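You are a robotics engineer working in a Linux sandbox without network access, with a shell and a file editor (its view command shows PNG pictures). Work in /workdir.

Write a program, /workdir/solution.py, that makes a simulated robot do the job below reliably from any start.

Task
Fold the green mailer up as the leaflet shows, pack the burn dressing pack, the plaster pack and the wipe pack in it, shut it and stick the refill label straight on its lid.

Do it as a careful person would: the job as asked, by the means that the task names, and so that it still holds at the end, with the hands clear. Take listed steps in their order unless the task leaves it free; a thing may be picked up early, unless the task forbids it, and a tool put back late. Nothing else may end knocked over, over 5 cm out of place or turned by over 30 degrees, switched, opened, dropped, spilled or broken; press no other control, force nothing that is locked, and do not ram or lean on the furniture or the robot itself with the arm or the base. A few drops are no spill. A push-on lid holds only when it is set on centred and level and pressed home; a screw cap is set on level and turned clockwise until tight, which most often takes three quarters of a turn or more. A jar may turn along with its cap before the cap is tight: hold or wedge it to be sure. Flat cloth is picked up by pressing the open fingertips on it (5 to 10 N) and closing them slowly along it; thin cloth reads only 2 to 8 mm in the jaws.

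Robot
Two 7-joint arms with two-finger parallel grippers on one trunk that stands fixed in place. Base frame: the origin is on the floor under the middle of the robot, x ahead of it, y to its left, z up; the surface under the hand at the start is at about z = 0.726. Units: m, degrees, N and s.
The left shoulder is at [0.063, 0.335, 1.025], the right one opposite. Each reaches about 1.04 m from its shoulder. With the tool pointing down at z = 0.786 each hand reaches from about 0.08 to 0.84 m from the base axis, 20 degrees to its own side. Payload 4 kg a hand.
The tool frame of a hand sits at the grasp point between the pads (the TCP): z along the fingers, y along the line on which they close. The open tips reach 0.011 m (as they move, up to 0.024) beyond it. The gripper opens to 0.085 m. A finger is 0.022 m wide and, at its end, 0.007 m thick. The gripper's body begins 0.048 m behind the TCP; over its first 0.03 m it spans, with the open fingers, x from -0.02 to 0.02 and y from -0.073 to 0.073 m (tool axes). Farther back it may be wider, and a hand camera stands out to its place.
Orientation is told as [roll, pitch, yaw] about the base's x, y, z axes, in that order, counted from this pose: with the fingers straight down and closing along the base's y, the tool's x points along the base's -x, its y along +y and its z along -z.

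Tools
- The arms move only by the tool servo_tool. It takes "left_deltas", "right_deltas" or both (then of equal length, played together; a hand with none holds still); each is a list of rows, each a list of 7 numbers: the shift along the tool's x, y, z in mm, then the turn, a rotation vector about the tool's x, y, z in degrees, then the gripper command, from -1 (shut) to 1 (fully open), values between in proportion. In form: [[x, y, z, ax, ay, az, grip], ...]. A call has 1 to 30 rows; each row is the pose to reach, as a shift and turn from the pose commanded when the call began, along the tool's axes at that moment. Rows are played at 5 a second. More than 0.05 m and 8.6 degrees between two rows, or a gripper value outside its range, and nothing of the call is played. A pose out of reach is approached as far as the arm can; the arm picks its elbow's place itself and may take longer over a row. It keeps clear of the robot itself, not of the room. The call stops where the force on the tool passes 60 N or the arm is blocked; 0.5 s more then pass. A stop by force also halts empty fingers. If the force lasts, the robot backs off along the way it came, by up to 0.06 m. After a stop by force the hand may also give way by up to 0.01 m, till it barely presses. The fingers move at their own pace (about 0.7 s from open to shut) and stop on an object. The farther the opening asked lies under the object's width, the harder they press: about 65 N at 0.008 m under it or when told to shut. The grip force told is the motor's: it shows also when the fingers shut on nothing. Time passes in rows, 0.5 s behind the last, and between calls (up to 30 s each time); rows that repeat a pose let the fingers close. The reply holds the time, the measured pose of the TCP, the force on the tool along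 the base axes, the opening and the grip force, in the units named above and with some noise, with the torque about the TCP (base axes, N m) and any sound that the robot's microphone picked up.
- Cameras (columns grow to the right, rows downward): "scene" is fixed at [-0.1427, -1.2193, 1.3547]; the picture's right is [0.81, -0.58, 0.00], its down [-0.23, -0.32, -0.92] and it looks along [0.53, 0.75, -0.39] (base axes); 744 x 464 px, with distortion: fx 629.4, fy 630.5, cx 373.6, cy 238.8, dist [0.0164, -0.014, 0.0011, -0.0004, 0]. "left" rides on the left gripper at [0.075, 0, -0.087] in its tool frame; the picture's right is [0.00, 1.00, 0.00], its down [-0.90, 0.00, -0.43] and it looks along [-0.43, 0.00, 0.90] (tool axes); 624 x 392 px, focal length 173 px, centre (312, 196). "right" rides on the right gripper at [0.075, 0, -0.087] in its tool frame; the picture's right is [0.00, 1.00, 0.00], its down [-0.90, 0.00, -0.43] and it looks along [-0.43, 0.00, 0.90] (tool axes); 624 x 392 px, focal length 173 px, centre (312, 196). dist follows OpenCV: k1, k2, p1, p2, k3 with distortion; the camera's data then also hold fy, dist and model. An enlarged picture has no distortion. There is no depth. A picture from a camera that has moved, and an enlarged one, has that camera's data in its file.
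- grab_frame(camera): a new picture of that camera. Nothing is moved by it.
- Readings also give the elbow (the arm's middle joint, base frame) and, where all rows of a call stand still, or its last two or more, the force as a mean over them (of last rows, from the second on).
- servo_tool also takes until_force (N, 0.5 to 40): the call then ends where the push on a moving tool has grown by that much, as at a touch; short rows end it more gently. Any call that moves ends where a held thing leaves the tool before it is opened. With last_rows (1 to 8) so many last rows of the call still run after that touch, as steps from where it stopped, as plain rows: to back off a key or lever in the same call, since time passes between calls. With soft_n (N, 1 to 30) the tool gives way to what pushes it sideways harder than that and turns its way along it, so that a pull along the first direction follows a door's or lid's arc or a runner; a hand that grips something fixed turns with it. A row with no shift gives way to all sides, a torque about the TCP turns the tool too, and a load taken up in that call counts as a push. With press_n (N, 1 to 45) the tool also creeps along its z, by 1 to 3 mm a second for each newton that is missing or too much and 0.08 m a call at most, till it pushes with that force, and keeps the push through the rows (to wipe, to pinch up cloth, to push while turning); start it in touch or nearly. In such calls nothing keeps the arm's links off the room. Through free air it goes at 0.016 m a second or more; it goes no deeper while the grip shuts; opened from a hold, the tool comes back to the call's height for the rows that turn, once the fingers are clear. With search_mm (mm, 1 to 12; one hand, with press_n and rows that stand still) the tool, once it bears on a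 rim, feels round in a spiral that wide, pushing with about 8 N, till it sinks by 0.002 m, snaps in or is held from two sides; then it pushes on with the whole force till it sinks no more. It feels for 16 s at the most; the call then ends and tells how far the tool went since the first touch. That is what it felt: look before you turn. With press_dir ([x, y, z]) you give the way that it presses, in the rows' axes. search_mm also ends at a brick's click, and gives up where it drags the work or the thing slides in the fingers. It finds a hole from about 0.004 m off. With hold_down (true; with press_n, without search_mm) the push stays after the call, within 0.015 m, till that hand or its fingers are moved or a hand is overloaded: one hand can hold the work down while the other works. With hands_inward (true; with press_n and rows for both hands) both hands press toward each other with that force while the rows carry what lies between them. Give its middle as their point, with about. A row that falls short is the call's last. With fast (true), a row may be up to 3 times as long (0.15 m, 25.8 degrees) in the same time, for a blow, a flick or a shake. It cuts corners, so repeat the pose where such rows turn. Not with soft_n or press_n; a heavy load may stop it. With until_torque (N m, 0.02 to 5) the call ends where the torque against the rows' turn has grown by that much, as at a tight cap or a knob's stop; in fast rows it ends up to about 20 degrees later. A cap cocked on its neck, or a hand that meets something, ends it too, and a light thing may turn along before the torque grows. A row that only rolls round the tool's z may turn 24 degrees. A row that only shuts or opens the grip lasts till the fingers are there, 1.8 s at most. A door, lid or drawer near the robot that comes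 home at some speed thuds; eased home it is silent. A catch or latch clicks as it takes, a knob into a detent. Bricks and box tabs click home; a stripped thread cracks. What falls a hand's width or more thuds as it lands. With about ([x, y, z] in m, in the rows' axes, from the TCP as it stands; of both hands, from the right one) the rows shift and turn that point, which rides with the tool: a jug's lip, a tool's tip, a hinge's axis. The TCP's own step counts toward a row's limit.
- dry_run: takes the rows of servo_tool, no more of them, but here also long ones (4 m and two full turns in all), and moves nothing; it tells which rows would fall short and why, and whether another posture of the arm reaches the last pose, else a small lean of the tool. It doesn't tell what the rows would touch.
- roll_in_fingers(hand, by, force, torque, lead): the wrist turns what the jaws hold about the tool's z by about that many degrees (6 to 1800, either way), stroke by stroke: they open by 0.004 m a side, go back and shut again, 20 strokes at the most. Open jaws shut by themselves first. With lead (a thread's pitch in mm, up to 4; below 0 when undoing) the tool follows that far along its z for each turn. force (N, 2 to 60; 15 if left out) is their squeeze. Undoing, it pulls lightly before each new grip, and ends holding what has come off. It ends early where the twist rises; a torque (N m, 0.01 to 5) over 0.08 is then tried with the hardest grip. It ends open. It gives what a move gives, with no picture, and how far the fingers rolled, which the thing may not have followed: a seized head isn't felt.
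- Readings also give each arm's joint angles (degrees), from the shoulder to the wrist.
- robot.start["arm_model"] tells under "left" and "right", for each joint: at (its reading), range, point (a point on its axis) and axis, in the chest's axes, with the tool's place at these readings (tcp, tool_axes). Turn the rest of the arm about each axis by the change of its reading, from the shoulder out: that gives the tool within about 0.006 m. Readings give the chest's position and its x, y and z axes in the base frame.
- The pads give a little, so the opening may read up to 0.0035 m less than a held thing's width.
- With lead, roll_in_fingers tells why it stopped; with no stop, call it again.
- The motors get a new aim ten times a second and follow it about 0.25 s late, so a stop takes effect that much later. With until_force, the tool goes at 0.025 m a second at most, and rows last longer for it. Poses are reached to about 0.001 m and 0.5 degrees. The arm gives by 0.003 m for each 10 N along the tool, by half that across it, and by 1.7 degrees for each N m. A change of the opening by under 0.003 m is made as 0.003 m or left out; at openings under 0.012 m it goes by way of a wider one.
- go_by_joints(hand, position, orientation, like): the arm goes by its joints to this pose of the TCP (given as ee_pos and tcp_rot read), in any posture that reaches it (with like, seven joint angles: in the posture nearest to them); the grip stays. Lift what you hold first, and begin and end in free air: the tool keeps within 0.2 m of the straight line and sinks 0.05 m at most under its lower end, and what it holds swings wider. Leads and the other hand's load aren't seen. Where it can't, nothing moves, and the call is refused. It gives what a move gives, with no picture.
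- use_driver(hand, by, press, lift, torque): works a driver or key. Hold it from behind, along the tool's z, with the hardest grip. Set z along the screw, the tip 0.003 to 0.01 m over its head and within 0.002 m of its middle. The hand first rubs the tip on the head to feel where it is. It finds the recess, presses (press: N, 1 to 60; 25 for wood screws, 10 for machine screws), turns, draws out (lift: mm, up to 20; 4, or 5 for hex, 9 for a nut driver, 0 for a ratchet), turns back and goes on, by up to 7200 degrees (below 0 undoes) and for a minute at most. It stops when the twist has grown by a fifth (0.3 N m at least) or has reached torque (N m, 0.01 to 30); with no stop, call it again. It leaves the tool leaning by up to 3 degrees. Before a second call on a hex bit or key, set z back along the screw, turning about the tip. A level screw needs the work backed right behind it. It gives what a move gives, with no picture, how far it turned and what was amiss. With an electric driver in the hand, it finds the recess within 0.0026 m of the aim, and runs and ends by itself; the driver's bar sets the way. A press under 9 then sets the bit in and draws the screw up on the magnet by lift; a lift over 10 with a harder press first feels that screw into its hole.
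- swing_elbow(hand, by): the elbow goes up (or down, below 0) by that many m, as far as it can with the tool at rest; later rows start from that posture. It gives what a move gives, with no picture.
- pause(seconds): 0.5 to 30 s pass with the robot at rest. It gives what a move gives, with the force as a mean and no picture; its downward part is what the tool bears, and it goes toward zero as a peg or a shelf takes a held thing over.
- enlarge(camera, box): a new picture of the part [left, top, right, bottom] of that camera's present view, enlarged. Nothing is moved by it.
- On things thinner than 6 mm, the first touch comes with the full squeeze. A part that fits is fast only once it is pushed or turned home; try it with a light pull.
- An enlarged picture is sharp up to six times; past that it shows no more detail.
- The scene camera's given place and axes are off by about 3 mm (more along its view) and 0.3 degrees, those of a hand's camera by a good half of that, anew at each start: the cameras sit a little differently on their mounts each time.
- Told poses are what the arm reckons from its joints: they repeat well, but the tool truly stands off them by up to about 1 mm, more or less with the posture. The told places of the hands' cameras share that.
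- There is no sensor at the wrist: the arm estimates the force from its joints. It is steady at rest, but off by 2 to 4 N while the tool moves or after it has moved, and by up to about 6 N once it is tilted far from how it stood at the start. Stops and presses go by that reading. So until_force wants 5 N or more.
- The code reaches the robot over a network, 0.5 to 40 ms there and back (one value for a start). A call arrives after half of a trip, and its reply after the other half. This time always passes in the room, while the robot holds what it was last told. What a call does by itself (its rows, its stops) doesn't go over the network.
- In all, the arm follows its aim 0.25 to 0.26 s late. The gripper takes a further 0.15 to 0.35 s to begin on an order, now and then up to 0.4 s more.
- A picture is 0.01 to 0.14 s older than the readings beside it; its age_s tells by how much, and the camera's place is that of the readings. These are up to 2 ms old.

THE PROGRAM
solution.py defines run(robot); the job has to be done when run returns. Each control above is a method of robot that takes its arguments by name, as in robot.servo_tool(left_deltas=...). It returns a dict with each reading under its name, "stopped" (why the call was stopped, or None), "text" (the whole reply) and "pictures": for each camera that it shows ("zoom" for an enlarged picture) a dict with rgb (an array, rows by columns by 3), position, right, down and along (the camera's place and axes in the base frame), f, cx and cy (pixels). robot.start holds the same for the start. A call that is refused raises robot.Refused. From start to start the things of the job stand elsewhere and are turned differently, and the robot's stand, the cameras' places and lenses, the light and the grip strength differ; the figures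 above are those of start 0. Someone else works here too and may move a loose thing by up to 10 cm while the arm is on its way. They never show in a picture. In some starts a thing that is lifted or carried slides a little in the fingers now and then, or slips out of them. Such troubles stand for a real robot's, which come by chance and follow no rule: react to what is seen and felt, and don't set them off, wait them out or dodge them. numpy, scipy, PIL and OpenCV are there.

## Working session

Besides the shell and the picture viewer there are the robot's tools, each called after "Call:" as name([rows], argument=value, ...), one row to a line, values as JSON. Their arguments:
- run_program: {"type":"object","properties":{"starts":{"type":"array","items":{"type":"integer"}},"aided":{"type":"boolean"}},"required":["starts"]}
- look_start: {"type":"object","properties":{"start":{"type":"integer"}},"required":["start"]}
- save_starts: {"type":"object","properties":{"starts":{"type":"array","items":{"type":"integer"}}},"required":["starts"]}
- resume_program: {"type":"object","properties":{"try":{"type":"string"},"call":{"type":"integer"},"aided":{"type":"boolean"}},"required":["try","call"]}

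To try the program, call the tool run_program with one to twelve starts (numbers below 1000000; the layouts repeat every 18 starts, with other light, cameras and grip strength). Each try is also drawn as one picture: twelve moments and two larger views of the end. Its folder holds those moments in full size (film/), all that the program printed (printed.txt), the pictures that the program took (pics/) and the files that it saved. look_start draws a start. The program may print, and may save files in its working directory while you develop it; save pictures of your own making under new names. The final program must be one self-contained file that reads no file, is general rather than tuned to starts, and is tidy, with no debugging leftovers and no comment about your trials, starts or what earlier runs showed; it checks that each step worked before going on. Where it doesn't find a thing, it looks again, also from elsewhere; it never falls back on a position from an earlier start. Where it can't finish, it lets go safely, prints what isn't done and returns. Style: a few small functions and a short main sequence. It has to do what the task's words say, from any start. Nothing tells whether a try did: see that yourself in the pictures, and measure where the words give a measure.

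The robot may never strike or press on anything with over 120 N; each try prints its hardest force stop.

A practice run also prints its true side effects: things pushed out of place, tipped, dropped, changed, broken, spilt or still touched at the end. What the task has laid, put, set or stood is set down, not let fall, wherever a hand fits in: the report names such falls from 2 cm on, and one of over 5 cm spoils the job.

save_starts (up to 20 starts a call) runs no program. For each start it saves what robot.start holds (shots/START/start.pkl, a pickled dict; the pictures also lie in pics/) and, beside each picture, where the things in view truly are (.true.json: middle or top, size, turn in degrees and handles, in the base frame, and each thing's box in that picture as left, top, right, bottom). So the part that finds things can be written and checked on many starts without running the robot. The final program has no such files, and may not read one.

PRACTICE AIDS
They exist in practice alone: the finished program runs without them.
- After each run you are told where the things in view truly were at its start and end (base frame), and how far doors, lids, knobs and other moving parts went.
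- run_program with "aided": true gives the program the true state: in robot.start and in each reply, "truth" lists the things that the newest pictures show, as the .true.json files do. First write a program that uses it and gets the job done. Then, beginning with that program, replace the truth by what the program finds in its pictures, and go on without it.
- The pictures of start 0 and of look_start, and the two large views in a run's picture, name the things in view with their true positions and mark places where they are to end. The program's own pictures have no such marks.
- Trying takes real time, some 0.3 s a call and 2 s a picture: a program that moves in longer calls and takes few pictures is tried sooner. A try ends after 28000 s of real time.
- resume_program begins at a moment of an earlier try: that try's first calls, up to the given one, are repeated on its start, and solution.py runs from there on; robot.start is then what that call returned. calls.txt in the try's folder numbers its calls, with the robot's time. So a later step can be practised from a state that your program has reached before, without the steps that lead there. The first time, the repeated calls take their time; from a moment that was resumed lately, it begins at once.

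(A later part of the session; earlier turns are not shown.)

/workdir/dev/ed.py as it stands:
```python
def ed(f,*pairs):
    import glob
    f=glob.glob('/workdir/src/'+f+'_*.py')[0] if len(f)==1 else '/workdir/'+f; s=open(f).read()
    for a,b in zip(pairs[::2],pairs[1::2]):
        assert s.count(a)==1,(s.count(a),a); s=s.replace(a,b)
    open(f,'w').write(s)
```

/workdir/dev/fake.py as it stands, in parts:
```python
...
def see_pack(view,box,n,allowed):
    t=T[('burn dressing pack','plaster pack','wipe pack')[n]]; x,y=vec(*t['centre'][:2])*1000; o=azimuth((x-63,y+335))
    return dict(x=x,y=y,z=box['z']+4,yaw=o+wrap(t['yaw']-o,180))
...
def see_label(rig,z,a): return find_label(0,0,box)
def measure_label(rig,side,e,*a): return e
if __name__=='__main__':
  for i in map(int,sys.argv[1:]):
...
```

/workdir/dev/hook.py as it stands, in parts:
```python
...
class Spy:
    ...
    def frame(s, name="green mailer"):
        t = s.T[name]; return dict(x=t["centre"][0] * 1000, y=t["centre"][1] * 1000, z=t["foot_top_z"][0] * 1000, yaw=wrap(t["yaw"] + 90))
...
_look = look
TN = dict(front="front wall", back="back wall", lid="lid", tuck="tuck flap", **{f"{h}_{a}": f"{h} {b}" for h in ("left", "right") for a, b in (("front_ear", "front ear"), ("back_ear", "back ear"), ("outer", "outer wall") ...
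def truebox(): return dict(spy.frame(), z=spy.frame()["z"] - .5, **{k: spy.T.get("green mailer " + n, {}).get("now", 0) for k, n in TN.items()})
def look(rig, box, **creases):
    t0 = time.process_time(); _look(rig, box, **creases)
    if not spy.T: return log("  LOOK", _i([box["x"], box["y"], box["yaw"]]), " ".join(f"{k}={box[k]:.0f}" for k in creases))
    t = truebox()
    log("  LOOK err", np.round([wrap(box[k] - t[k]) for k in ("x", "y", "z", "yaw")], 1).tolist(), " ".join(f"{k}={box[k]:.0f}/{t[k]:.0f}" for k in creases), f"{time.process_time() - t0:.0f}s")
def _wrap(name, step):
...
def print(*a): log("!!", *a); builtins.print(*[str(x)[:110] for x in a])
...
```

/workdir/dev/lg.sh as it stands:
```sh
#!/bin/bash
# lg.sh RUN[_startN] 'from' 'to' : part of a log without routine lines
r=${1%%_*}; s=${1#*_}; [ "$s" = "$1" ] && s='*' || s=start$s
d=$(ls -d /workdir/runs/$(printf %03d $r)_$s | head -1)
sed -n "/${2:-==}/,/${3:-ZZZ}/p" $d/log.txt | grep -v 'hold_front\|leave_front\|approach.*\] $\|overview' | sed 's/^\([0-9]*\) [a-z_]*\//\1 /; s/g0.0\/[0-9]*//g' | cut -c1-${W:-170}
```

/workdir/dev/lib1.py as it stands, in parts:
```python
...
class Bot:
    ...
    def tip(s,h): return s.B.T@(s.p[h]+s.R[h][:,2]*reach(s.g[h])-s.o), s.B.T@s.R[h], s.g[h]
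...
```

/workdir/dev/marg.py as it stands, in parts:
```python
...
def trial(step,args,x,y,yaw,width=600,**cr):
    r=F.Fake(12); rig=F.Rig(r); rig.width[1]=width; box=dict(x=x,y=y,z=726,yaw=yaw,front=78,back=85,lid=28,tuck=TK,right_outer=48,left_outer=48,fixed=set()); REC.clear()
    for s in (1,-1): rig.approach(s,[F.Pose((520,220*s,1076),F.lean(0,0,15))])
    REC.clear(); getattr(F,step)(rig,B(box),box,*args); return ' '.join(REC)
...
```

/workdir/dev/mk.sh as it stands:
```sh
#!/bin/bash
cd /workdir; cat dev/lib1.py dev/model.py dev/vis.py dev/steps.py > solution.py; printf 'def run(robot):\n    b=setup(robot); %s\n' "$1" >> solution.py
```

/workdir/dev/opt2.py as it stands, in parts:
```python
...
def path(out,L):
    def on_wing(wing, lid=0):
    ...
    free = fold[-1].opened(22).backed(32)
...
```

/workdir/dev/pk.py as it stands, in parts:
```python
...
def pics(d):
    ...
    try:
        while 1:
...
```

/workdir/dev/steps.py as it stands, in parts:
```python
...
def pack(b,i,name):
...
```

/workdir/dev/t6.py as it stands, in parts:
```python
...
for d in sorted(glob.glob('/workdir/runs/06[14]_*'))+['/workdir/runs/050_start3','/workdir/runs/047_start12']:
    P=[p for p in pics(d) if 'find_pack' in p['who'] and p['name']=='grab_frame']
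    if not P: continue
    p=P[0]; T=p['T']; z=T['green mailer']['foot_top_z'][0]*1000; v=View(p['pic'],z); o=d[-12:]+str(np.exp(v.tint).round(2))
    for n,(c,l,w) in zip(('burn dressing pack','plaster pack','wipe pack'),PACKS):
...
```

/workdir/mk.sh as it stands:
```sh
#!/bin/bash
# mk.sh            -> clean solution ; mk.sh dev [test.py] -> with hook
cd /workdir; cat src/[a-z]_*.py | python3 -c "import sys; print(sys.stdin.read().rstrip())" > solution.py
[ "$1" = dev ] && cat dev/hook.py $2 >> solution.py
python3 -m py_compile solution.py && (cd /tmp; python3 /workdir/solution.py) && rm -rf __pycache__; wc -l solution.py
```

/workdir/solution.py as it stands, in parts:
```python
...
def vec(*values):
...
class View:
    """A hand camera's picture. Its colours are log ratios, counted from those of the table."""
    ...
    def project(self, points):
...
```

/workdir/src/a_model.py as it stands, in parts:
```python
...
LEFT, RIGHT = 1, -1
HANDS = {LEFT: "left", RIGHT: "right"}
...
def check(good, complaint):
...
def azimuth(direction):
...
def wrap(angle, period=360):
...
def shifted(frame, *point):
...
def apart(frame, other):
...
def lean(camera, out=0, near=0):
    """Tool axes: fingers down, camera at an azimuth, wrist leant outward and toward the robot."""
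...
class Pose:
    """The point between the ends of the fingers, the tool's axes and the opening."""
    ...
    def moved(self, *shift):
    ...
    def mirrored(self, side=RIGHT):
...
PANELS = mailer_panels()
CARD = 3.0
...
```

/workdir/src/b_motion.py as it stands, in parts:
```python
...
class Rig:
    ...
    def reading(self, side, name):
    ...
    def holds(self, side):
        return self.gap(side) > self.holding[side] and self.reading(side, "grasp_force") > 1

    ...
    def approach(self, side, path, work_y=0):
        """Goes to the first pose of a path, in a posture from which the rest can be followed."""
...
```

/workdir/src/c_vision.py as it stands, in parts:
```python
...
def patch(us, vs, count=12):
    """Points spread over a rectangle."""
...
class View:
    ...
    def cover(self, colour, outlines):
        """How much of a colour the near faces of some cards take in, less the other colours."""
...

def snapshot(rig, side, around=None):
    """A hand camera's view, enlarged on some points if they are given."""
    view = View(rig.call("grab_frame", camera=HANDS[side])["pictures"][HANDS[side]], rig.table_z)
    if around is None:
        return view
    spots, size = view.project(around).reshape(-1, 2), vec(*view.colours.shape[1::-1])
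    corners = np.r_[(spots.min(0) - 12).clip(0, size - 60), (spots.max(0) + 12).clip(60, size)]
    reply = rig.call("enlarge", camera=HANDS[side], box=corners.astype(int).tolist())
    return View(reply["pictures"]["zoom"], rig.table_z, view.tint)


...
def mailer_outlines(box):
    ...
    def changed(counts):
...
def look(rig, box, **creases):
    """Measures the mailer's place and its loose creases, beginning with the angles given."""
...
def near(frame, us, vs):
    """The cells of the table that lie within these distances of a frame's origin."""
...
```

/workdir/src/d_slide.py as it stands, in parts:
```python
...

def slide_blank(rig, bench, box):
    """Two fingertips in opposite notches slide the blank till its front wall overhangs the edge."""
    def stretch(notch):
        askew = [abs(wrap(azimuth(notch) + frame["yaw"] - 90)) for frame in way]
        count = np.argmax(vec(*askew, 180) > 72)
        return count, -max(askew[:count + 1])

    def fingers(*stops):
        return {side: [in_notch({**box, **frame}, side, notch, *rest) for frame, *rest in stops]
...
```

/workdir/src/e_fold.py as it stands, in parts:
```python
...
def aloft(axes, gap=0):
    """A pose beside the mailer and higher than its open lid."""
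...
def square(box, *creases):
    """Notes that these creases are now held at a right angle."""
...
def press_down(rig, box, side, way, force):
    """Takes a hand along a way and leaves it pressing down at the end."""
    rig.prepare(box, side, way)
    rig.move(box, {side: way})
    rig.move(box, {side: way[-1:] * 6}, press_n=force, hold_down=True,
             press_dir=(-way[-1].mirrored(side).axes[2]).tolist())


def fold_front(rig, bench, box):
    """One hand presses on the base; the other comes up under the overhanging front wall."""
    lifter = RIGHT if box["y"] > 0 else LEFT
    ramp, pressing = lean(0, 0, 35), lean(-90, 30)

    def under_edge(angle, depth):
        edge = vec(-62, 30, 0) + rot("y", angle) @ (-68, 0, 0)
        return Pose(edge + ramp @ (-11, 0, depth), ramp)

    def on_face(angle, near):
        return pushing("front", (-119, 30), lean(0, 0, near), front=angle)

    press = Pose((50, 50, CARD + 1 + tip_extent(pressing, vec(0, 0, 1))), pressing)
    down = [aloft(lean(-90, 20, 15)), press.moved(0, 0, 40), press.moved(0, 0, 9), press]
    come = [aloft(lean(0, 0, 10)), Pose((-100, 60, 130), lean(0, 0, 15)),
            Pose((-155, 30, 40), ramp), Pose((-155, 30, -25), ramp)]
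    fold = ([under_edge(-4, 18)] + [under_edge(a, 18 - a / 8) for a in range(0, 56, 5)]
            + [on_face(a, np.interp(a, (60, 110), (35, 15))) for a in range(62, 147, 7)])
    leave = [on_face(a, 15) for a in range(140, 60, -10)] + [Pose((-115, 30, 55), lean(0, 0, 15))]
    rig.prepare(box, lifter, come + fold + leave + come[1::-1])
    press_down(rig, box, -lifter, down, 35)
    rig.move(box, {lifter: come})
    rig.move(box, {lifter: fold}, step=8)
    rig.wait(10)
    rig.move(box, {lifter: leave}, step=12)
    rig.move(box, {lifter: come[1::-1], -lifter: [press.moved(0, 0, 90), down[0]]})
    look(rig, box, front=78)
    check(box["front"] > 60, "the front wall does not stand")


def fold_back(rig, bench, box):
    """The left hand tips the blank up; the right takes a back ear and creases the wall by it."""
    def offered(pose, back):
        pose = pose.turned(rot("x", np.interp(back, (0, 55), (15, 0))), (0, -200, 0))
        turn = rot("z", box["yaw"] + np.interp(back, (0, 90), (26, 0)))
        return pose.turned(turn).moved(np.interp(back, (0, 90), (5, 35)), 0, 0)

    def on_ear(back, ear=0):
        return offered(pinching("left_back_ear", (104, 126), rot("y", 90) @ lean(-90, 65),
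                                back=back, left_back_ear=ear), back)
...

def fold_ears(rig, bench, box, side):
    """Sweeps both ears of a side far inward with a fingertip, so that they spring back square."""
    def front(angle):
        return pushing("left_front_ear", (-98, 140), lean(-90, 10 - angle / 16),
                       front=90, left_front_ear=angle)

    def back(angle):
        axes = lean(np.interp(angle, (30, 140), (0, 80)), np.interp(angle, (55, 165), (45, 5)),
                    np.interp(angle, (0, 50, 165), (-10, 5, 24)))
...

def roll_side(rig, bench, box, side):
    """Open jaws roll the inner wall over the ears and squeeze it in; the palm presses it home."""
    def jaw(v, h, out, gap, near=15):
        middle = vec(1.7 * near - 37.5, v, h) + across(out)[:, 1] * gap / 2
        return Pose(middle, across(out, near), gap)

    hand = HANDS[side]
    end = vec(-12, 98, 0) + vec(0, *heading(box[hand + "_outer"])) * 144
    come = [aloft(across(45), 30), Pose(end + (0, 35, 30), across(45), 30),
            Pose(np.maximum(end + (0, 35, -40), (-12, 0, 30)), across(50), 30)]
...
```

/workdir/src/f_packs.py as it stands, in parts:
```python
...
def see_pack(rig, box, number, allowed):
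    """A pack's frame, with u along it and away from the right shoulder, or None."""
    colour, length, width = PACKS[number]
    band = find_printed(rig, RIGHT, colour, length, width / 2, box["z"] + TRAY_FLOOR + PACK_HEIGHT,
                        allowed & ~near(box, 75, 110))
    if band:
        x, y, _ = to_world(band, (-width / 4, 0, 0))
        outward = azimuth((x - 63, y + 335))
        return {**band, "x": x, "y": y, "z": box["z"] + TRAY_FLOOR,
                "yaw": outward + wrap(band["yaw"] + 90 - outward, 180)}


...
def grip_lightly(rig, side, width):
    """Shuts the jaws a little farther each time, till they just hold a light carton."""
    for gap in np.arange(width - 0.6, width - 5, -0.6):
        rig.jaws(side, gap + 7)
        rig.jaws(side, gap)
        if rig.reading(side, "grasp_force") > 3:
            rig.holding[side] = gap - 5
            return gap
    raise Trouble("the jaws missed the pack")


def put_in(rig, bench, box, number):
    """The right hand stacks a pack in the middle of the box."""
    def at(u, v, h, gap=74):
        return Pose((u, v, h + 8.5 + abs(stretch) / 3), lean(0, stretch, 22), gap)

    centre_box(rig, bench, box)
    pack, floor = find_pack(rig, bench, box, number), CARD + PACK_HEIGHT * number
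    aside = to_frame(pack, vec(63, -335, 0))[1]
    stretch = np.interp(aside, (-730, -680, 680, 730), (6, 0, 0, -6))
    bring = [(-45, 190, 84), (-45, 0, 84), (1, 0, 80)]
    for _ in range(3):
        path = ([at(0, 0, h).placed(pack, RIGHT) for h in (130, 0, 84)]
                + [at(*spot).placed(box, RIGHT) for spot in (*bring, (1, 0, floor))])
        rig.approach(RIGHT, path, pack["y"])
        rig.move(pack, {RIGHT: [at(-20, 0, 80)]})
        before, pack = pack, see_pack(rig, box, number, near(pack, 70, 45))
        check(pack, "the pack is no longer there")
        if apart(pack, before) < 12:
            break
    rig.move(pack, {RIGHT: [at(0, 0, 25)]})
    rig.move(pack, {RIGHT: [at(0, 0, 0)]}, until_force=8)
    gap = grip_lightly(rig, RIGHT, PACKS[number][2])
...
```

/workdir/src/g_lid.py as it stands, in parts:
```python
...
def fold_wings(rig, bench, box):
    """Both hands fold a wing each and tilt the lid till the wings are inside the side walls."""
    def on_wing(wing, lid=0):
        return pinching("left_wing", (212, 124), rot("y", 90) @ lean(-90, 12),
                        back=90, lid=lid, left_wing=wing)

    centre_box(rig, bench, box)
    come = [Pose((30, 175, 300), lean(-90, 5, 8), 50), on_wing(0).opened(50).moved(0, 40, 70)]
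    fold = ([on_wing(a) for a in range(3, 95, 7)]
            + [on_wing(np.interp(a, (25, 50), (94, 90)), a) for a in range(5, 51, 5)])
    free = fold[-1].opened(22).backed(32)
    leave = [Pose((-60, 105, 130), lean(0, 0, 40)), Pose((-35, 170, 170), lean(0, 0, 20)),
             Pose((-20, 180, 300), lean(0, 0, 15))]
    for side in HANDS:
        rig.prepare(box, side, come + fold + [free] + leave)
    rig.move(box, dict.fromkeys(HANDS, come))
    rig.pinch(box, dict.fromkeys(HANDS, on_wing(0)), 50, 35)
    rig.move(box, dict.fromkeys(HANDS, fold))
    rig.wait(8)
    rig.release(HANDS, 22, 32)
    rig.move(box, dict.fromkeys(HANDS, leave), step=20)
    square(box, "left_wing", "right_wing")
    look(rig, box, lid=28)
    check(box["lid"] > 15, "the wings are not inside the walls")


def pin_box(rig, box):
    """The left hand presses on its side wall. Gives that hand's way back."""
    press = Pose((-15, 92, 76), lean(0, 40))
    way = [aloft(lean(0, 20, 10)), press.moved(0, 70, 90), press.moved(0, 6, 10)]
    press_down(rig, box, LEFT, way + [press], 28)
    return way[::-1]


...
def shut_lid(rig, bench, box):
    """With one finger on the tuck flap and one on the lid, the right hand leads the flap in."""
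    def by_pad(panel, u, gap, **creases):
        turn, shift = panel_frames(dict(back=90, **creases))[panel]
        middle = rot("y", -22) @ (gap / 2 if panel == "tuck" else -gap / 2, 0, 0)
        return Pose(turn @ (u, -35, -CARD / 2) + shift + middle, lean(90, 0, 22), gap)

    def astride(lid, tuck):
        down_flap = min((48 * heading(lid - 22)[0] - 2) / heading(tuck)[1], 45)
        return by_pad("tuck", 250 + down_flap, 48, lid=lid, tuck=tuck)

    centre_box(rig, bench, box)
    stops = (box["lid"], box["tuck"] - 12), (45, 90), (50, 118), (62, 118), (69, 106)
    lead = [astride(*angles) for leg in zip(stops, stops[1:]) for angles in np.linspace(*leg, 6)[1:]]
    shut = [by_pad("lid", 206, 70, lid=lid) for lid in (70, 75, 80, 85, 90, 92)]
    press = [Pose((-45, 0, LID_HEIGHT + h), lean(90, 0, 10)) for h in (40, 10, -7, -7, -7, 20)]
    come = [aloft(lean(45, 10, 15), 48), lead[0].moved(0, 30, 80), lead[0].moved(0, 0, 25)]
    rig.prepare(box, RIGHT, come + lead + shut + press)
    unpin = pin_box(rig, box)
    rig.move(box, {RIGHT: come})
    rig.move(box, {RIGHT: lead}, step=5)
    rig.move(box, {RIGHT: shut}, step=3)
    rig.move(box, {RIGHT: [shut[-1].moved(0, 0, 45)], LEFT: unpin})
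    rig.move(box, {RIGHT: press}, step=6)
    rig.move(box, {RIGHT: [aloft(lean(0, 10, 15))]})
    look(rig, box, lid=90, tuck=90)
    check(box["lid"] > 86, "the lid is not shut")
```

Call:
save_starts(starts=[18,19,20,21,22,23,24,25,26,27,28,29,30,31,32,33,34,35,36,37])

```text
shots/18: start.pkl, pics/000_scene.true.json, pics/000_right.true.json, pics/000_left.true.json
shots/19: start.pkl, pics/000_scene.true.json, pics/000_right.true.json, pics/000_left.true.json
shots/20: start.pkl, pics/000_scene.true.json, pics/000_right.true.json, pics/000_left.true.json
shots/21: start.pkl, pics/000_scene.true.json, pics/000_right.true.json, pics/000_left.true.json
shots/22: start.pkl, pics/000_scene.true.json, pics/000_right.true.json, pics/000_left.true.json
shots/23: start.pkl, pics/000_scene.true.json, pics/000_right.true.json, pics/000_left.true.json
shots/24: start.pkl, pics/000_scene.true.json, pics/000_right.true.json, pics/000_left.true.json
shots/25: start.pkl, pics/000_scene.true.json, pics/000_right.true.json, pics/000_left.true.json
shots/26: start.pkl, pics/000_scene.true.json, pics/000_right.true.json, pics/000_left.true.json
shots/27: start.pkl, pics/000_scene.true.json, pics/000_right.true.json, pics/000_left.true.json
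shots/28: start.pkl, pics/000_scene.true.json, pics/000_right.true.json, pics/000_left.true.json
shots/29: start.pkl, pics/000_scene.true.json, pics/000_right.true.json, pics/000_left.true.json
shots/30: start.pkl, pics/000_scene.true.json, pics/000_right.true.json, pics/000_left.true.json
shots/31: start.pkl, pics/000_scene.true.json, pics/000_right.true.json, pics/000_left.true.json
shots/32: start.pkl, pics/000_scene.true.json, pics/000_right.true.json, pics/000_left.true.json
shots/33: start.pkl, pics/000_scene.true.json, pics/000_right.true.json, pics/000_left.true.json
shots/34: start.pkl, pics/000_scene.true.json, pics/000_right.true.json, pics/000_left.true.json
shots/35: start.pkl, pics/000_scene.true.json, pics/000_right.true.json, pics/000_left.true.json
shots/36: start.pkl, pics/000_scene.true.json, pics/000_right.true.json, pics/000_left.true.json
shots/37: start.pkl, pics/000_scene.true.json, pics/000_right.true.json, pics/000_left.true.json
```

```bash
cd /workdir && cat > dev/t7.py <<'E'
import sys; sys.path.insert(0,'/workdir/dev')
import fake as F
from fake import *
from pk import pics
P={p['n']:p for p in pics('/workdir/runs/064_start5')}
class R:
    table_z=726
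    def __init__(s,n): s.n=n
    def call(s,name,**k): p=P[s.n]; s.n+=1; assert p['name']==name; return dict(pictures={'zoom':p['pic'],'left':p['pic']})
print(see_label(R(427),725.5+75.5,True&~near(dict(x=634,y=-44,z=0,yaw=0),90,130)))
E
python3 dev/t7.py; W=200 dev/lg.sh 64_7 "fold the lid's" 'shut the lid' | sed 's/dressing.*//'
```

```text
== fold the lid's wings after call 282
285 fold_wings:1065 t622 L[65,165,222]F[1,2,0]g50.4/0 R[65,-162,221]F[0,0,1]g50.0/0 box[619,-36,3,0] 
286 pinch:370 t623 L[65,133,185]F[1,2,1]g50.4/0 R[66,-130,185]F[-1,0,1]g50.0/0 box[619,-36,3,0] 
287 pinch:371 t625 L[65,126,151]F[1,1,0]g50.4/0 R[65,-123,151]F[0,1,0]g50.0/0 box[619,-36,3,0] 
288 pinch:372 t628 L[62,125,152]F[1,1,1]g2.7/75 R[62,-122,151]F[0,-1,-1]g2.7/76 box[622,-36,3,0] llw=0 lid=0 
289 fold_wings:1067 t633 L[-27,87,94]F[1,3,4]g2.7/75 R[-27,-87,95]F[2,0,4]g2.7/75 box[625,-34,3,0] llw=90 rlw=89 
290 fold_wings:1068 t642 box[625,-34,2,0] 
291 release:382 t644 L[-28,86,94]F[2,3,4]g22.1/0 R[-25,-88,94]F[1,1,0]g22.1/0 box[625,-34,2,0] llw=82 rlw=84 
292 release:383 t645 L[-57,86,109]F[2,2,4]g22.1/0 R[-53,-88,109]F[2,1,1]g22.1/0 box[625,-34,2,0] 
293 fold_wings:1070 t648 L[-26,180,300]F[0,1,1] R[-19,-180,299]F[0,0,-1] box[625,-34,2,0] lid=22
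  LOOK err [-0.4, -1.6, -0.1, 0.9] lid=23/22 1s
== fold the tuck flap after call 297
300 press_down:757 t662 L[-16,98,76]F[0,1,0] box[626,-42,3,0] B=91 
301 press_down:758 t663 L[-18,107,42]F[1,1,2] box[628,-51,3,0]  
302 fold_tuck:1099 t665 R[-3,-138,211]F[1,2,3]g46.4/0 box[628,-51,3,0] rlw=83
303 pinch:370 t666 R[-2,-83,211]F[1,2,2]g46.4/0 box[628,-51,3,0] 
304 pinch:371 t668 R[-2,-48,210]F[2,2,2]g46.4/0 box[628,-51,3,0] 
305 pinch:372 t670 R[-1,-49,211]F[2,2,2]g2.7/75 box[626,-51,3,0] lid=23 rlw=84 
306 fold_tuck:1101 t675 R[-157,-48,162]F[2,2,3]g2.7/75 box[767,-44,3,51] liw=91 llw=80 lwt=88 lid=21 rlw=81 tuck=48 
307 fold_tuck:1102 t686 box[766,-44,3,51]  
308 fold_tuck:1103 t688 R[-157,-49,184]F[2,2,4]g2.7/75 box[763,-43,3,50] rlw=80 tuck=11 
309 release:382 t690 R[-163,-49,184]F[2,2,4]g27.9/0 box[769,-43,3,42] tuck=22 
310 release:383 t691 R[-167,-58,184]F[3,2,3]g27.9/0 box[760,-51,13,42] tuck=23 
311 fold_tuck:1105 t695 L[-49,293,295]F[1,1,2] R[-214,-135,309]F[1,1,1] box[757,-55,24,0] llw=61 rlw=79 
!! Trying to fold the tuck flap: the mailer is not to be seen.
  LOOK err [3.2, -1.2, -0.1, -179.8] front=90/90 back=90/91 lid=20/21 tuck=78/23 left_front_ear=90/90 left_back_ear=90/90 left_outer=90/90 left_top=90/88 left_inner=90/91 left_wing=90/61 right_front_e
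== fold the tuck flap after call 327
== shut the lid after call 327Traceback (most recent call last):
  File "/workdir/dev/t7.py", line 10, in <module>
    print(see_label(R(427),725.5+75.5,True&~near(dict(x=634,y=-44,z=0,yaw=0),90,130)))
          ~~~~~~~~~^^^^^^^^^^^^^^^^^^^^^^^^^^^^^^^^^^^^^^^^^^^^^^^^^^^^^^^^^^^^^^^^^^
  File "/workdir/dev/fake.py", line 45, in see_label
    def see_label(rig,z,a): return find_label(0,0,box)
                                                  ^^^
NameError: name 'box' is not defined
```

```bash
cd /workdir && cat > dev/sol.py <<'E'
import sys,os,pickle,json,glob,time
exec(compile(''.join(open(f).read() for f in sorted(glob.glob('/workdir/src/[a-z]_*.py'))),'solution.py','exec'))
from pk import pics,sheet
class Replay:
    def __init__(s,d,n=0,z=726): s.P={p['n']:p for p in pics('/workdir/runs/'+d)}; s.n=n; s.table_z=z
    def call(s,name,**k):
        p=s.P[s.n]; s.n+=1; assert p['name']==name; s.T=p['T']; return dict(pictures=dict.fromkeys(('zoom','left','right'),p['pic']))
def states(d):
    f=open('/workdir/runs/'+d+'/state.pkl','rb'); out=[]
    try:
        while 1: out.append(pickle.load(f))
    except EOFError: return out
def truth(i):
    T={}
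    for f in glob.glob(f'/workdir/shots/{i}/pics/*.true.json'):
        for t in json.load(open(f))['things']: T[t['name']]=t
    return T
def draw(pic,outlines,col=(255,0,0),im=None):
    v=View(pic,0,vec(0,0,0)); im=np.ascontiguousarray(pic['rgb']).copy() if im is None else im
    for o in outlines: cv2.polylines(im,[v.project(o).round().astype('i4')],True,col,1)
    return im
E
cat > dev/t7.py <<'E'
from sol import *
print(see_label(Replay('064_start5',427),725.5+75.5,~near(dict(x=634,y=-44,z=0,yaw=0),90,130)))
E
cd dev; python3 t7.py; cd ..; grep -h "LOOK\|^==\|!!" runs/064_start{4,5,14}/log.txt | cut -c1-150 | sed 's/ after call / @/; s/  LOOK err//' | awk '/^==/{printf "\n%s",$0;next}{printf " |%s",$0}' | cut -c1-330
```

```text
{'x': np.float64(665.029804430269), 'y': np.float64(-242.16494911997904), 'z': np.float64(801.0), 'yaw': np.float64(140.6337890625)}

== slide the blank to the table's edge @6 | [-0.2, -1.8, -1.1, 0.0]  1s | [-1.5, -1.9, 0.2, 0.5]  1s
== fold the front wall @24 | [-0.2, -2.6, 0.2, 0.2] front=83/81 1s
== fold the back wall @38 | [0.3, -0.7, 0.2, -0.5] back=88/88 front=106/80 1s
== fold the right ears in @63 | [-0.8, -0.9, 0.2, -0.2] front=82/81 back=74/74 right_front_ear=88/80 right_back_ear=93/89 2s
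== raise the right wall @84 | [-0.9, 0.2, 0.2, -0.3] front=83/81 back=75/75 right_outer=48/48 1s
== roll the right wall in @108 | [2.3, -0.1, 0.2, 0.2]  1s
== fold the left ears in @131 | [9.3, -2.3, 0.2, 1.5] front=90/90 back=90/88 left_front_ear=4/77 left_back_ear=112/94 1s |!! Trying to fold the left ears in: an ear still stands out. | [9.8, -2.0, 0.2, 1.7] front=90/90 back=90/88 left_front_ear=4/77 left_back_ear=112/94 right_front_ear=90/90 right_back_ear=90/90 right_oute
== fold the left ears in @156 | [9.5, -2.4, 0.2, 1.8] front=90/90 back=90/88 left_front_ear=5/81 left_back_ear=113/99 1s |!! Trying to fold the left ears in: an ear still stands out. | [9.2, -1.8, 0.2, 1.5] front=90/90 back=90/88 left_front_ear=4/81 left_back_ear=113/99 right_front_ear=90/90 right_back_ear=90/90 right_oute
== fold the left ears in @181 | [8.9, -1.9, 0.2, 1.7] front=90/90 back=90/88 left_front_ear=58/83 left_back_ear=115/101 1s
== raise the left wall @202 | [8.3, -1.9, 0.2, 0.6] front=90/90 back=90/88 left_outer=48/48 1s
== roll the left wall in @226 | [4.8, -2.8, 0.2, 0.3]  1s
== pack the burn dressing pack @246 | [2.5, 2.7, 0.2, -0.6]  1s
== pack the plaster pack @285
== pack the wipe pack @313
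== fold the lid's wings @339 | [-2.7, -2.4, 0.2, 0.4] lid=26/25 1s
== fold the tuck flap @354 | [-1.9, -3.3, 0.2, 0.2] tuck=44/46 2s
== shut the lid @376 | [-2.2, -3.2, 0.2, 0.5] lid=62/68 tuck=46/46 3s |!! Trying to shut the lid: the lid is not shut. | [-2.1, -3.2, 0.2, 0.6] front=90/90 back=90/91 lid=62/68 tuck=45/46 left_front_ear=90/90 left_back_ear=90/90 left_outer=90/90 left_top=90/82
== shut the lid @399 | [-1.6, 0.2, 0.2, 0.0]  1s | [-1.9, -2.5, 0.2, -0.4] lid=68/81 tuck=37/37 1s |!! Trying to shut the lid: the lid is not shut. | [-2.4, -2.9, 0.2, -0.3] front=90/91 back=90/91 lid=69/81 tuck=36/37 left_front_ear=90/90 left_back_ear=90/90 left_outer=90/90 left_top=90/8
== shut the lid @428 | [-2.0, -3.7, 0.2, -0.0] lid=69/80 tuck=37/37 1s |!! Trying to shut the lid: the lid is not shut. | [-2.2, -4.0, 0.2, -0.2] front=90/91 back=90/91 lid=69/80 tuck=36/37 left_front_ear=90/90 left_back_ear=90/90 left_outer=90/90 left_top=90/8
== shut the lid @447 | [-1.9, -4.1, 0.2, -0.1] lid=71/80 tuck=33/37 1s |!! Trying to shut the lid: the lid is not shut. | [-2.8, -3.6, 0.2, -0.3] front=90/91 back=90/91 lid=70/80 tuck=35/37 left_front_ear=90/90 left_back_ear=90/90 left_outer=90/90 left_top=90/8
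== shut the lid @466 | [-2.0, -4.0, 0.2, -0.1] lid=71/80 tuck=33/37 1s |!! Trying to shut the lid: the lid is not shut. |!! Stopped, as a step keeps failing. Not done: shut the lid, lay the label on the lid, press the label on
== slide the blank to the table's edge @6 | [-0.6, 2.1, -2.6, -0.5]  1s | [-1.9, 1.0, 0.8, -0.4]  1s
== fold the front wall @24 | [-3.6, -0.9, 0.8, -0.3] front=86/82 1s
== fold the back wall @38 | [-0.6, 0.5, 0.8, -0.6] back=88/88 front=112/81 1s
== fold the right ears in @63 |!! Trying to fold the right ears in: a move stopped: stopped in row 1 (left hand): the force on the tool changed by as much as was asked; the commande | [0.0, -0.7, 0.8, 0.4] front=71/69 back=87/86 1s
== fold the right ears in @74 | [-1.7, 1.6, 0.8, -0.0] front=84/82 back=74/74 right_front_ear=107/77 right_back_ear=102/89 2s
== raise the right wall @95 | [-0.6, 3.2, 0.8, -0.3] front=84/82 back=75/75 right_outer=48/48 1s
== roll the right wall in @119 | [1.5, 3.5, 0.8, -0.2]  1s
== fold the left ears in @143 | [7.0, -0.8, 0.8, 1.7] front=90/90 back=90/88 left_front_ear=100/76 left_back_ear=115/93 1s
== raise the left wall @164 | [5.7, -0.6, 0.8, 1.0] front=90/90 back=90/88 left_outer=48/48 1s
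== roll the left wall in @188 | [1.2, -1.7, 0.8, -0.1]  1s
== pack the burn dressing pack @207 | [3.1, 0.7, 0.8, 0.4]  1s
== pack the plaster pack @246
== pack the wipe pack @272
== fold the lid's wings @298 | [-4.3, -0.6, 0.8, -0.4] lid=24/23 1s
== fold the tuck flap @313 | [-3.4, 2.6, 0.8, -0.3] tuck=49/50 1s
== shut the lid @331 | [-5.1, -0.5, 0.8, 0.0] lid=26/26 tuck=62/59 2s |!! Trying to shut the lid: the lid is not shut. | [-4.9, -0.4, 0.8, 0.0] front=90/90 back=90/91 lid=26/26 tuck=62/59 left_front_ear=90/90 left_back_ear=90/90 left_outer=90/90 left_top=90/84
== shut the lid @354 | [-0.2, 0.2, 0.8, -0.1]  1s | [-4.6, -1.1, 0.8, 0.1] lid=24/24 tuck=63/61 2s |!! Trying to shut the lid: the lid is not shut. | [-4.7, -1.1, 0.8, -0.0] front=90/90 back=90/90 lid=24/24 tuck=64/61 left_front_ear=90/90 left_back_ear=90/90 left_outer=90/90 left_top=90/8
== shut the lid @386 | [0.6, -2.0, 0.8, 0.2]  1s | [-3.2, 0.5, 0.8, -0.3] lid=110/25 tuck=91/62 2s
== lay the label on the lid @414 | [0.6, -1.0, 0.8, 0.3]  1s |!! Trying to lay the label on the lid: go_by_joints was refused: it found no way there; nothing moved. | [-2.3, -0.2, 0.8, 1.0] front=90/90 back=90/90 lid=28/24 tuck=88/62 left_front_ear=90/90 left_back_ear=90/90 left_outer=90/90 left_top=90/84
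== lay the label on the lid @434 |!! Trying to lay the label on the lid: go_by_joints was refused: it found no way there; nothing moved. | [-1.8, 1.8, 0.8, 1.1] front=90/90 back=90/90 lid=26/24 tuck=58/62 left_front_ear=90/90 left_back_ear=90/90 left_outer=90/90 left_top=90/84 
== lay the label on the lid @444 |!! Trying to lay the label on the lid: go_by_joints was refused: it found no way there; nothing moved. | [-2.0, 1.7, 0.8, 1.0] front=90/90 back=90/90 lid=26/24 tuck=58/62 left_front_ear=90/90 left_back_ear=90/90 left_outer=90/90 left_top=90/84 
== lay the label on the lid @454 |!! Trying to lay the label on the lid: go_by_joints was refused: it found no way there; nothing moved. | [-1.8, 1.7, 0.8, 1.0] front=90/90 back=90/90 lid=26/24 tuck=58/62 left_front_ear=90/90 left_back_ear=90/90 left_outer=90/90 left_top=90/84 
== lay the label on the lid @464 |!! Trying to lay the label on the lid: go_by_joints was refused: it found no way there; nothing moved. |!! Stopped, as a step keeps failing. Not done: lay the label on the lid, press the label on
== slide the blank to the table's edge @6 | [2.3, -0.2, -3.0, -0.2]  1s | [3.3, -1.6, 0.2, -0.5]  1s | [0.8, -0.0, 0.2, -0.7]  1s | [2.2, -0.2, 0.3, -0.1]  2s | [-0.6, 1.6, 0.3, -0.4]  1s | [1.5, 0.6, 0.3, -0.3]  1s
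== fold the front wall @64 | [2.2, -0.2, 0.3, -0.4] front=85/84 1s
== fold the back wall @78 | [3.7, 0.8, 0.3, 0.1] back=89/88 front=99/82 1s
== fold the right ears in @103 | [2.3, 0.2, 0.3, 0.2] front=86/84 back=73/74 right_front_ear=48/84 right_back_ear=90/90 2s
== raise the right wall @124 | [2.4, 0.1, 0.3, -0.2] front=85/84 back=74/74 right_outer=48/48 1s
== roll the right wall in @148 | [5.6, 1.1, 0.3, 0.1]  1s
== fold the left ears in @173 | [9.8, 2.7, 0.3, 2.2] front=90/90 back=90/88 left_front_ear=96/77 left_back_ear=103/92 1s
== raise the left wall @194 | [8.3, 2.2, 0.3, 1.2] front=90/90 back=90/88 left_outer=49/48 1s
== roll the left wall in @218 | [4.3, 1.3, 0.3, 0.5]  1s
== pack the burn dressing pack @237
== pack the plaster pack @266
== pack the wipe pack @292 |!! Trying to pack the wipe pack: the jaws missed the pack. | [2.9, -0.4, 0.3, 0.7] front=90/90 back=90/89 left_front_ear=90/90 left_back_ear=90/90 left_outer=90/90 left_top=90/80 left_inner=90/99 righ
== pack the wipe pack @327 | [0.8, -1.2, 0.3, -0.6]  1s |!! Trying to pack the wipe pack: the jaws missed the pack. | [1.1, -0.9, 0.3, -0.2] front=90/90 back=90/89 left_front_ear=90/90 left_back_ear=90/90 left_outer=90/90 left_top=90/80 left_inner=90/99 rig
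== pack the wipe pack @372 |!! Trying to pack the wipe pack: the jaws missed the pack. | [1.5, -0.4, 0.3, 0.2] front=90/90 back=90/89 left_front_ear=90/90 left_back_ear=90/90 left_outer=90/90 left_top=90/80 left_inner=90/99 righ
== pack the wipe pack @407 |!! Trying to pack the wipe pack: the jaws missed the pack. | [1.2, -0.1, 0.3, 0.1] front=90/90 back=90/89 left_front_ear=90/90 left_back_ear=90/90 left_outer=90/90 left_top=90/80 left_inner=90/99 righ
== pack the wipe pack @442 |!! Trying to pack the wipe pack: the jaws missed the pack. |!! Stopped, as a step keeps failing. Not done: pack the wipe pack, fold the lid's wings, fold the tuck flap, shut the lid, lay the label on the lid, p
```

```bash
cd /workdir && python3 - <<'E'
import sys; sys.path.insert(0,'dev')
from ed import ed
ed('c','''        return -sum(view.cover(colour, outlines) for view in views) if likely else 1e12
''','''        doubt = 2000 * sum(abs(trial[name] - frame[name]) for name in steps if name in PANELS)
        return doubt - sum(view.cover(colour, outlines) for view in views) if likely else 1e12
''','''    box.update(creases)
    loose = {crease: 20 for crease in PANELS if crease in box and crease not in box["fixed"]}
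    for _ in range(3):
        before = dict(box)
        views = [snapshot(rig, side, np.vstack(mailer_outlines(box))) for side in HANDS]
        match = functools.partial(fit, views, "green", mailer_outlines)
        around = [{**box, **shifted(box, *spot), "yaw": box["yaw"] + turn} for turn in (-25, 0, 25)
                  for spot in patch((-105, 105), (-105, 105), 7).reshape(-1, 3)]
        likely = max(around, key=lambda f: sum(v.cover("green", mailer_outlines(f)) for v in views))
        rough = match(likely, 30), match(box, 30, x=0, y=0, yaw=0, **loose)
        box.update(max((match(frame, **loose) for frame in rough), key=lambda f: f["cover"]))
        if apart(box, before) < 20:
            return
''','''    def cover(frame):
        return sum(view.cover("green", mailer_outlines(frame)) for view in views)

    def matches(guess):
        match = functools.partial(fit, views, "green", mailer_outlines)
        around = [{**guess, **shifted(guess, *spot), "yaw": guess["yaw"] + turn}
                  for turn in (-25, 0, 25) for spot in patch((-105, 105), (-105, 105), 7).reshape(-1, 3)]
        for rough in match(max(around, key=cover), 30), match(guess, 30, x=0, y=0, yaw=0, **loose):
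            yield match(rough, **loose)

    unchanged = {crease: box.get(crease, 0) for crease in creases}
    box.update(creases)
    loose = {crease: 20 for crease in PANELS if crease in box and crease not in box["fixed"]}
    for _ in range(4):
        guesses = {**box, **creases}, {**box, **unchanged}
        outlines = [outline for guess in guesses for outline in mailer_outlines(guess)]
        views = [snapshot(rig, side, np.vstack(outlines)) for side in HANDS]
        hoped, other = (max(matches(guess), key=cover) for guess in guesses)
        box.update(other if cover(other) > 1.02 * cover(hoped) else hoped)
        if apart(box, guesses[0]) < 20:
            return
''','''    return {**changed(found.x), "cover": -found.fun}''','''    return changed(found.x)''','beginning with the angles given."""','given the angles that they should have."""')
ed('e','''    check(box["front"] > 60, "the front wall does not stand")
''','''    check(box["front"] > 60, "the front wall does not stand")
    square(box, "front", angle=min(box["front"] - 2, 84))
''','''def square(box, *creases):
    """Notes that these creases are now held at a right angle."""
    box.update(dict.fromkeys(creases, 90),''','''def square(box, *creases, angle=90):
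    """Notes that these creases now keep their angle."""
    box.update(dict.fromkeys(creases, angle),''','look(rig, box, back=85, front=77)','look(rig, box, back=85)',
'look(rig, box, front=box["front"], back=box["back"], **ears)','look(rig, box, **ears)',
'look(rig, box, front=box["front"], back=box["back"], **{outer: 48})','look(rig, box, **{outer: 48})',
'''square(box, "front", "back", hand + "_outer", hand + "_top", hand + "_inner")
    look(rig, box)''','''square(box, "front", hand + "_outer", hand + "_top", hand + "_inner")
    look(rig, box, back=89)''')
ed('g','square(box, "left_wing", "right_wing")','square(box, "back", "left_wing", "right_wing")')
ed('z','look(rig, box, **{crease: box[crease] for crease in PANELS if crease in box})','look(rig, box)')
E
cat > dev/t8.py <<'E'
"""offline benchmark of look on recorded runs"""
from sol import *
import multiprocessing as mp
TN = dict(front="front wall", back="back wall", lid="lid", tuck="tuck flap", **{f"{h}_{a}": f"{h} {b}" for h in ("left", "right") for a, b in (("front_ear", "front ear"), ("back_ear", "back ear"), ("outer", "outer wall"), ("top", "wall top"), ("inner", "inner wall"), ("wing", "lid wing"))})
def one(d):
    R=Replay(d); S=states(d); box=dict(S[1][3],fixed=set()); out=d; done=set()
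    for n,p in sorted(R.P.items()):
        if 'look' not in p['who'] or p['cam']!='left' or p['name']!='grab_frame': continue
        who=[w for w in p['who'] if w not in('look','snapshot')][0]; name=[s[0] for s in S if s[1]<n][-1]; h='left' if 'left' in name else 'right'
        T=R.P[n+3]['T']; m=T['green mailer']; t=dict(x=m['centre'][0]*1000,y=m['centre'][1]*1000,yaw=wrap(m['yaw']+90,180 if who!='slide_blank' else 360),**{k:T.get('green mailer '+v,{}).get('now',0) for k,v in TN.items()})
        c=dict(fold_front=dict(front=78),fold_back=dict(back=85),fold_ears={h+'_front_ear':90,h+'_back_ear':90},raise_side={h+'_outer':48},roll_side=dict(back=89),fold_wings=dict(lid=28),fold_tuck=dict(tuck=55),shut_lid=dict(lid=90,tuck=90),press_label=dict(lid=90)).get(who,{})
        if not c and who!='centre_box': continue
        if who=='roll_side': square(box,'front',h+'_outer',h+'_top',h+'_inner')
        if who=='fold_wings': square(box,'back','left_wing','right_wing'); box['back']=BACK
        box.update(x=t['x']+3,y=t['y']-3,yaw=t['yaw']+1); R.n=n; R.table_z=box['z']; t0=time.time()
        try: look(R,box,**c)
        except Exception as e: out+=' EXC'
        out+=f"\n  {who[:10]:10} {np.round([wrap(box[k]-t[k]) for k in('x','y','yaw')],1)} "+' '.join(f"{box[k]:.0f}/{t[k]:.0f}" for k in c)+f' {time.time()-t0:.0f}s'
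        if who=='fold_front': square(box,'front',angle=min(box['front']-2,84))
        if who=='fold_ears': square(box,*c)
    return out
BACK=90
if __name__=='__main__':
    ds=sys.argv[1:] or ['061_start1','064_start2','064_start4','064_start5','064_start7','064_start14']
    O=[o.split('\n') for o in mp.Pool(6).map(one,ds)]
    for i in range(0,len(O),3):
        for row in itertools.zip_longest(*O[i:i+3],fillvalue=''): print(''.join(f'{x:48}' for x in row).replace('  ',' '))
E
nproc; cd dev; python3 t8.py
```

```text
2
061_start1                   064_start2                   064_start4                   
 fold_front [-2.2 -1.9 0.1] 84/82 5s      fold_front [-0.2 1.6 0.1] 80/80 6s      fold_front [ 0.1 -2.7 0.2] 83/81 6s     
 fold_back [1.6 0.1 0.1] 86/86 5s        fold_back [ 2.4 1.4 -0.3] 86/86 5s      fold_back [ 0.9 -1.1 -0.5] 88/88 6s     
 fold_ears [-0.1 0. -0.3] 92/76 90/90 9s   fold_ears [3.1 0.1 0.1] 93/76 104/90 9s    fold_ears [-0.3 -0.2 -0.4] 91/80 90/89 10s  
 raise_side [ 0.9 0.5 -0.7] 47/48 7s      raise_side [3.3 0.5 0.3] 47/48 7s        raise_side [-0.2 0.2 -0.5] 48/48 7s     
 roll_side [ 0. -0.7 -0.4] 91/89 7s      roll_side [2.3 2.2 0.6] 89/88 6s        roll_side [ 0.2 -0.9 -0.2] 90/88 7s     
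 fold_ears [ 4.2 0.9 -0. ] 90/78 104/93 8s   fold_ears [2.3 2. 0.3] 87/77 92/93 8s     fold_ears [ 2.3 -2.4 0.4] 89/77 98/94 8s  
 raise_side [ 3.9 0.4 -0. ] 48/48 7s      raise_side [1.6 0.7 0.2] 49/48 7s        fold_ears [ 1.8 -2.4 0.2] 90/81 90/99 5s  
 roll_side [4.4 0.6 0. ] 90/89 6s        roll_side [1.9 1.2 0.2] 89/89 6s        fold_ears [ 1.7 -2.1 0.2] 90/83 90/101 5s  
 centre_box [3.8 0.7 0.1] 6s          centre_box [ 2.2 -1. -0.3] 6s         raise_side [ 1.1 -2.6 -0.4] 47/48 7s     
 fold_wings [-1.2 -0.7 0.7] 26/25 5s      fold_wings [-0.8 0.5 -0. ] 24/23 5s      roll_side [ 2.4 -2.8 0.3] 89/89 5s     
 fold_tuck [1.8 0.6 0. ] 55/54 6s        fold_tuck [ 1.5 0.7 -0.1] 40/1 6s       centre_box [ 1.1 2.1 -0.6] 5s        
 shut_lid  [-0.3 -0.2 -1.2] 91/92 91/88 6s   fold_tuck [ 1.3 -0.1 0.1] 1/1 7s       fold_wings [-2.5 -2.5 0.4] 26/25 5s     
 press_labe [-0.3 -0.3 -0.3] 109/92 5s      fold_tuck [ 1.7 -0.2 0.1] 1/1 5s       fold_tuck [-2. -3.4 0.1] 45/46 6s     
                         centre_box [ 0.2 -1. -0.2] 3s         fold_tuck [-1.9 -3.3 0.1] 44/46 4s     
                         fold_tuck [-0.1 -0.4 -0.6] 53/52 3s      shut_lid  [-1.7 -3.2 0.9] 63/68 44/46 4s  
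                         shut_lid  [0.1 0.5 0.1] 49/47 51/53 4s     shut_lid  [-2.2 -3.1 0.4] 63/68 45/46 3s  
                         shut_lid  [-1.  1.  0.2] 48/47 52/53 3s   centre_box [-1.4 -0.2 -0.3] 3s        
                         centre_box [-0.2 -1.3 -0.5] 3s         shut_lid  [-1.7 -2.6 -0.3] 68/81 36/37 4s  
                         shut_lid  [0.3 1.1 0.1] 108/91 88/88 3s    shut_lid  [-2.1 -3.7 -0.2] 69/80 36/37 3s  
                         press_labe [ 1.3 -1.1 0.1] 108/92 3s      shut_lid  [-2.4 -3.7 -0.1] 70/80 35/37 3s  
                                                 shut_lid  [-2. -3.9 -0. ] 70/80 35/37 3s  
064_start5                   064_start7                   064_start14                   
 fold_front [-3.8 -0.9 -0.3] 86/82 6s      fold_front [-0.4 -0.5 0.5] 82/81 5s      fold_front [ 2.2 -0.2 -0.4] 85/84 6s     
 fold_back [-0.3 1.1 -0.5] 88/88 6s      fold_back [ 1.9 0.1 -0.2] 87/86 6s      fold_back [3.6 0.8 0.1] 89/88 6s       
 fold_ears [-1.3 2. -0.2] 87/77 93/89 10s   fold_ears [ 1.7 -0.4 -0.1] 83/78 92/89 9s   fold_ears [3.7 0.2 0. ] 94/84 91/90 9s    
 raise_side [-1.6 3.1 -0.3] 48/48 7s      raise_side [ 2.1 -0.3 -0.1] 49/48 7s      raise_side [ 3.4 0.3 -0.2] 48/48 7s     
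 roll_side [-0.5 3.6 -0.6] 89/88 6s      roll_side [1.8 0.1 0. ] 89/88 6s        roll_side [ 4.  0.9 -0.1] 90/88 7s     
 fold_ears [ 0.5 -1.3 0.5] 85/76 91/93 8s   fold_ears [2.2 0.7 0.1] 87/77 87/93 8s     fold_ears [3.8 2.3 0.5] 85/77 87/92 8s    
 raise_side [-0.1 -1.3 0.2] 48/48 7s      raise_side [2.2 2. 0.2] 49/48 7s        raise_side [3.8 2.5 0.5] 49/48 7s       
 roll_side [-0.6 -2.6 -0.1] 90/89 6s      roll_side [ 1.5 1.5 -0.2] 89/90 6s      roll_side [3. 1.4 0.4] 90/89 6s       
 centre_box [2.3 0.2 0.3] 5s          fold_wings [-0.9 -1.5 0.9] 23/22 6s      centre_box [ 1.2 -1.2 -0.7] 6s        
 fold_wings [-4.5 -0. -0.3] 24/23 6s      fold_tuck [ 1.7 -1.8 -0.4] 95/23 6s                             
 fold_tuck [-3.4 2. -0.7] 49/50 6s      fold_tuck [ 0.7 -1.6 -0.8] 100/23 6s                             
 shut_lid  [-1.8 0.6 -0.2] 28/26 60/59 6s   fold_tuck [-0.8 2.1 -0.4] 27/23 6s                             
 shut_lid  [-3.7 -0.8 -0.5] 27/26 60/59 4s                                                  
 centre_box [0.9 3.3 0.1] 3s                                                         
 shut_lid  [-2.  1.8 0.3] 25/24 64/61 4s                                                  
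 shut_lid  [-4.6 -1.2 0. ] 24/24 63/61 3s                                                  
 centre_box [1.1 1.1 0.4] 3s                                                         
 shut_lid  [ 2.5 -0.3 0.4] 28/25 58/62 3s                                                  
 shut_lid  [-4.4 -0.7 -0.4] 25/25 65/62 3s                                                  
 centre_box [ 0.7 -0.3 0.4] 3s                                                        
```

```bash
cd /workdir; W=170 dev/lg.sh 61_0 "fold the tuck" 'lay the' | sed 's/ dressing.*//; s/ plaster.*//' | head -42; W=170 dev/lg.sh 61_7 "fold the tuck" 'lay the' | sed 's/ dressing.*//; s/ plaster.*//' | head -30; sed -n '/^def pin_box/,/return way/p' runs/061_start0/solution.py; grep -n "middle, lean" runs/061_start0/solution.py
```

```text
!! Stopped, as a step keeps failing. Not done: pack the burn
!! Stopped, as a step keeps failing. Not done: pack the wipe pack, fold the lid's wings, fold the tuck flap, shut the lid, lay the label on the lid, press the label on
def pin_box(rig, box):
    """The left hand presses on its side wall. Gives that hand's way back."""
    press = Pose((-25, 103, 72), lean(90, 25))
    way = [aloft(lean(0, 10, 15)), press.moved(0, 70, 110), press.moved(0, 3, 12)]
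    press_down(rig, box, LEFT, way + [press], 22)
    return way[::-1]
1090:        return Pose(turn @ (u, 10, -CARD / 2) + shift + middle, lean(90, 0, 22), gap)
```

```bash
cd /workdir && python3 - <<'E'
import sys; sys.path.insert(0,'dev')
from ed import ed
ed('g','''    press = Pose((-15, 92, 76), lean(0, 40))
    way = [aloft(lean(0, 20, 10)), press.moved(0, 70, 90), press.moved(0, 6, 10)]
''','''    press = Pose((-25, 102, 72), lean(90, 25))
    way = [aloft(lean(0, 10, 15)), press.moved(0, 70, 110), press.moved(0, 3, 12)]
''','(u, -35, -CARD / 2)','(u, -15, -CARD / 2)','check(box["lid"] > 86, "the lid is not shut")','check(box["lid"] > 86 and box["tuck"] > 75, "the lid is not shut")')
ed('e','''             press_dir=(-way[-1].mirrored(side).axes[2]).tolist())
''','''             press_dir=(-way[-1].mirrored(side).axes[2]).tolist())
    check(rig.aim[side].tip[2] - box["z"] > way[-1].tip[2] - 10, "the pressing finger slid off")
''')
ed('f','np.arange(width - 0.6, width - 5, -0.6)','np.arange(width - 0.2, width - 4, -0.4)','"grasp_force") > 3:','"grasp_force") > 2.2:','h + 8.5 + abs','h + 11 + abs',
'''        outward = azimuth((x - 63, y + 335))
''','''        outward = azimuth((x - 63, y + 335)) + 25
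''','rig.approach(RIGHT, path, pack["y"])','rig.approach(RIGHT, path)','with u along it and away from the right shoulder','with u along it, so that the wrist leans neither outward nor to the box')
ed('b','self.reading(side, "grasp_force") > 1','self.reading(side, "grasp_force") > 0.7')
ed('dev/fake.py','o=azimuth((x-63,y+335))','o=azimuth((x-63,y+335))+25')
E
./mk.sh; cd dev; for s in fold_wings fold_tuck shut_lid press_label; do echo $s; python3 marg.py $s 630,-44,0 630,10,0 630,50,0 600,50,0; done
```

```text
1303 solution.py
fold_wings
630,-44,0 L20:q7@47/65 R12:q4@48/65
630,10,0 L16:q4@48/65 R19:q4@48/65
630,50,0 L11:q4@48/65 R20:q7@48/65
600,50,0 L7:q4@48/65 R19:q6@0/65
fold_tuck
630,-44,0 R21:q6@0/63 L49:q6@8/25
630,10,0 R27:q6@0/63 L48:q6@8/25
630,50,0 R33:elbow@50/63 L47:elbow@0/25
600,50,0 R32:elbow@50/63 L47:elbow@0/25
shut_lid
630,-44,0 R24:elbow@41/53 L49:q6@8/25
630,10,0 R23:elbow@41/53 L48:q6@8/25
630,50,0 R23:elbow@42/53 L47:elbow@0/25
600,50,0 R38:q6@0/53 L47:elbow@0/25
press_label
630,-44,0 R32:str@64/76
630,10,0 R20:str@64/76
630,50,0 R5:str@68/76
600,50,0 R22:str@64/76
```

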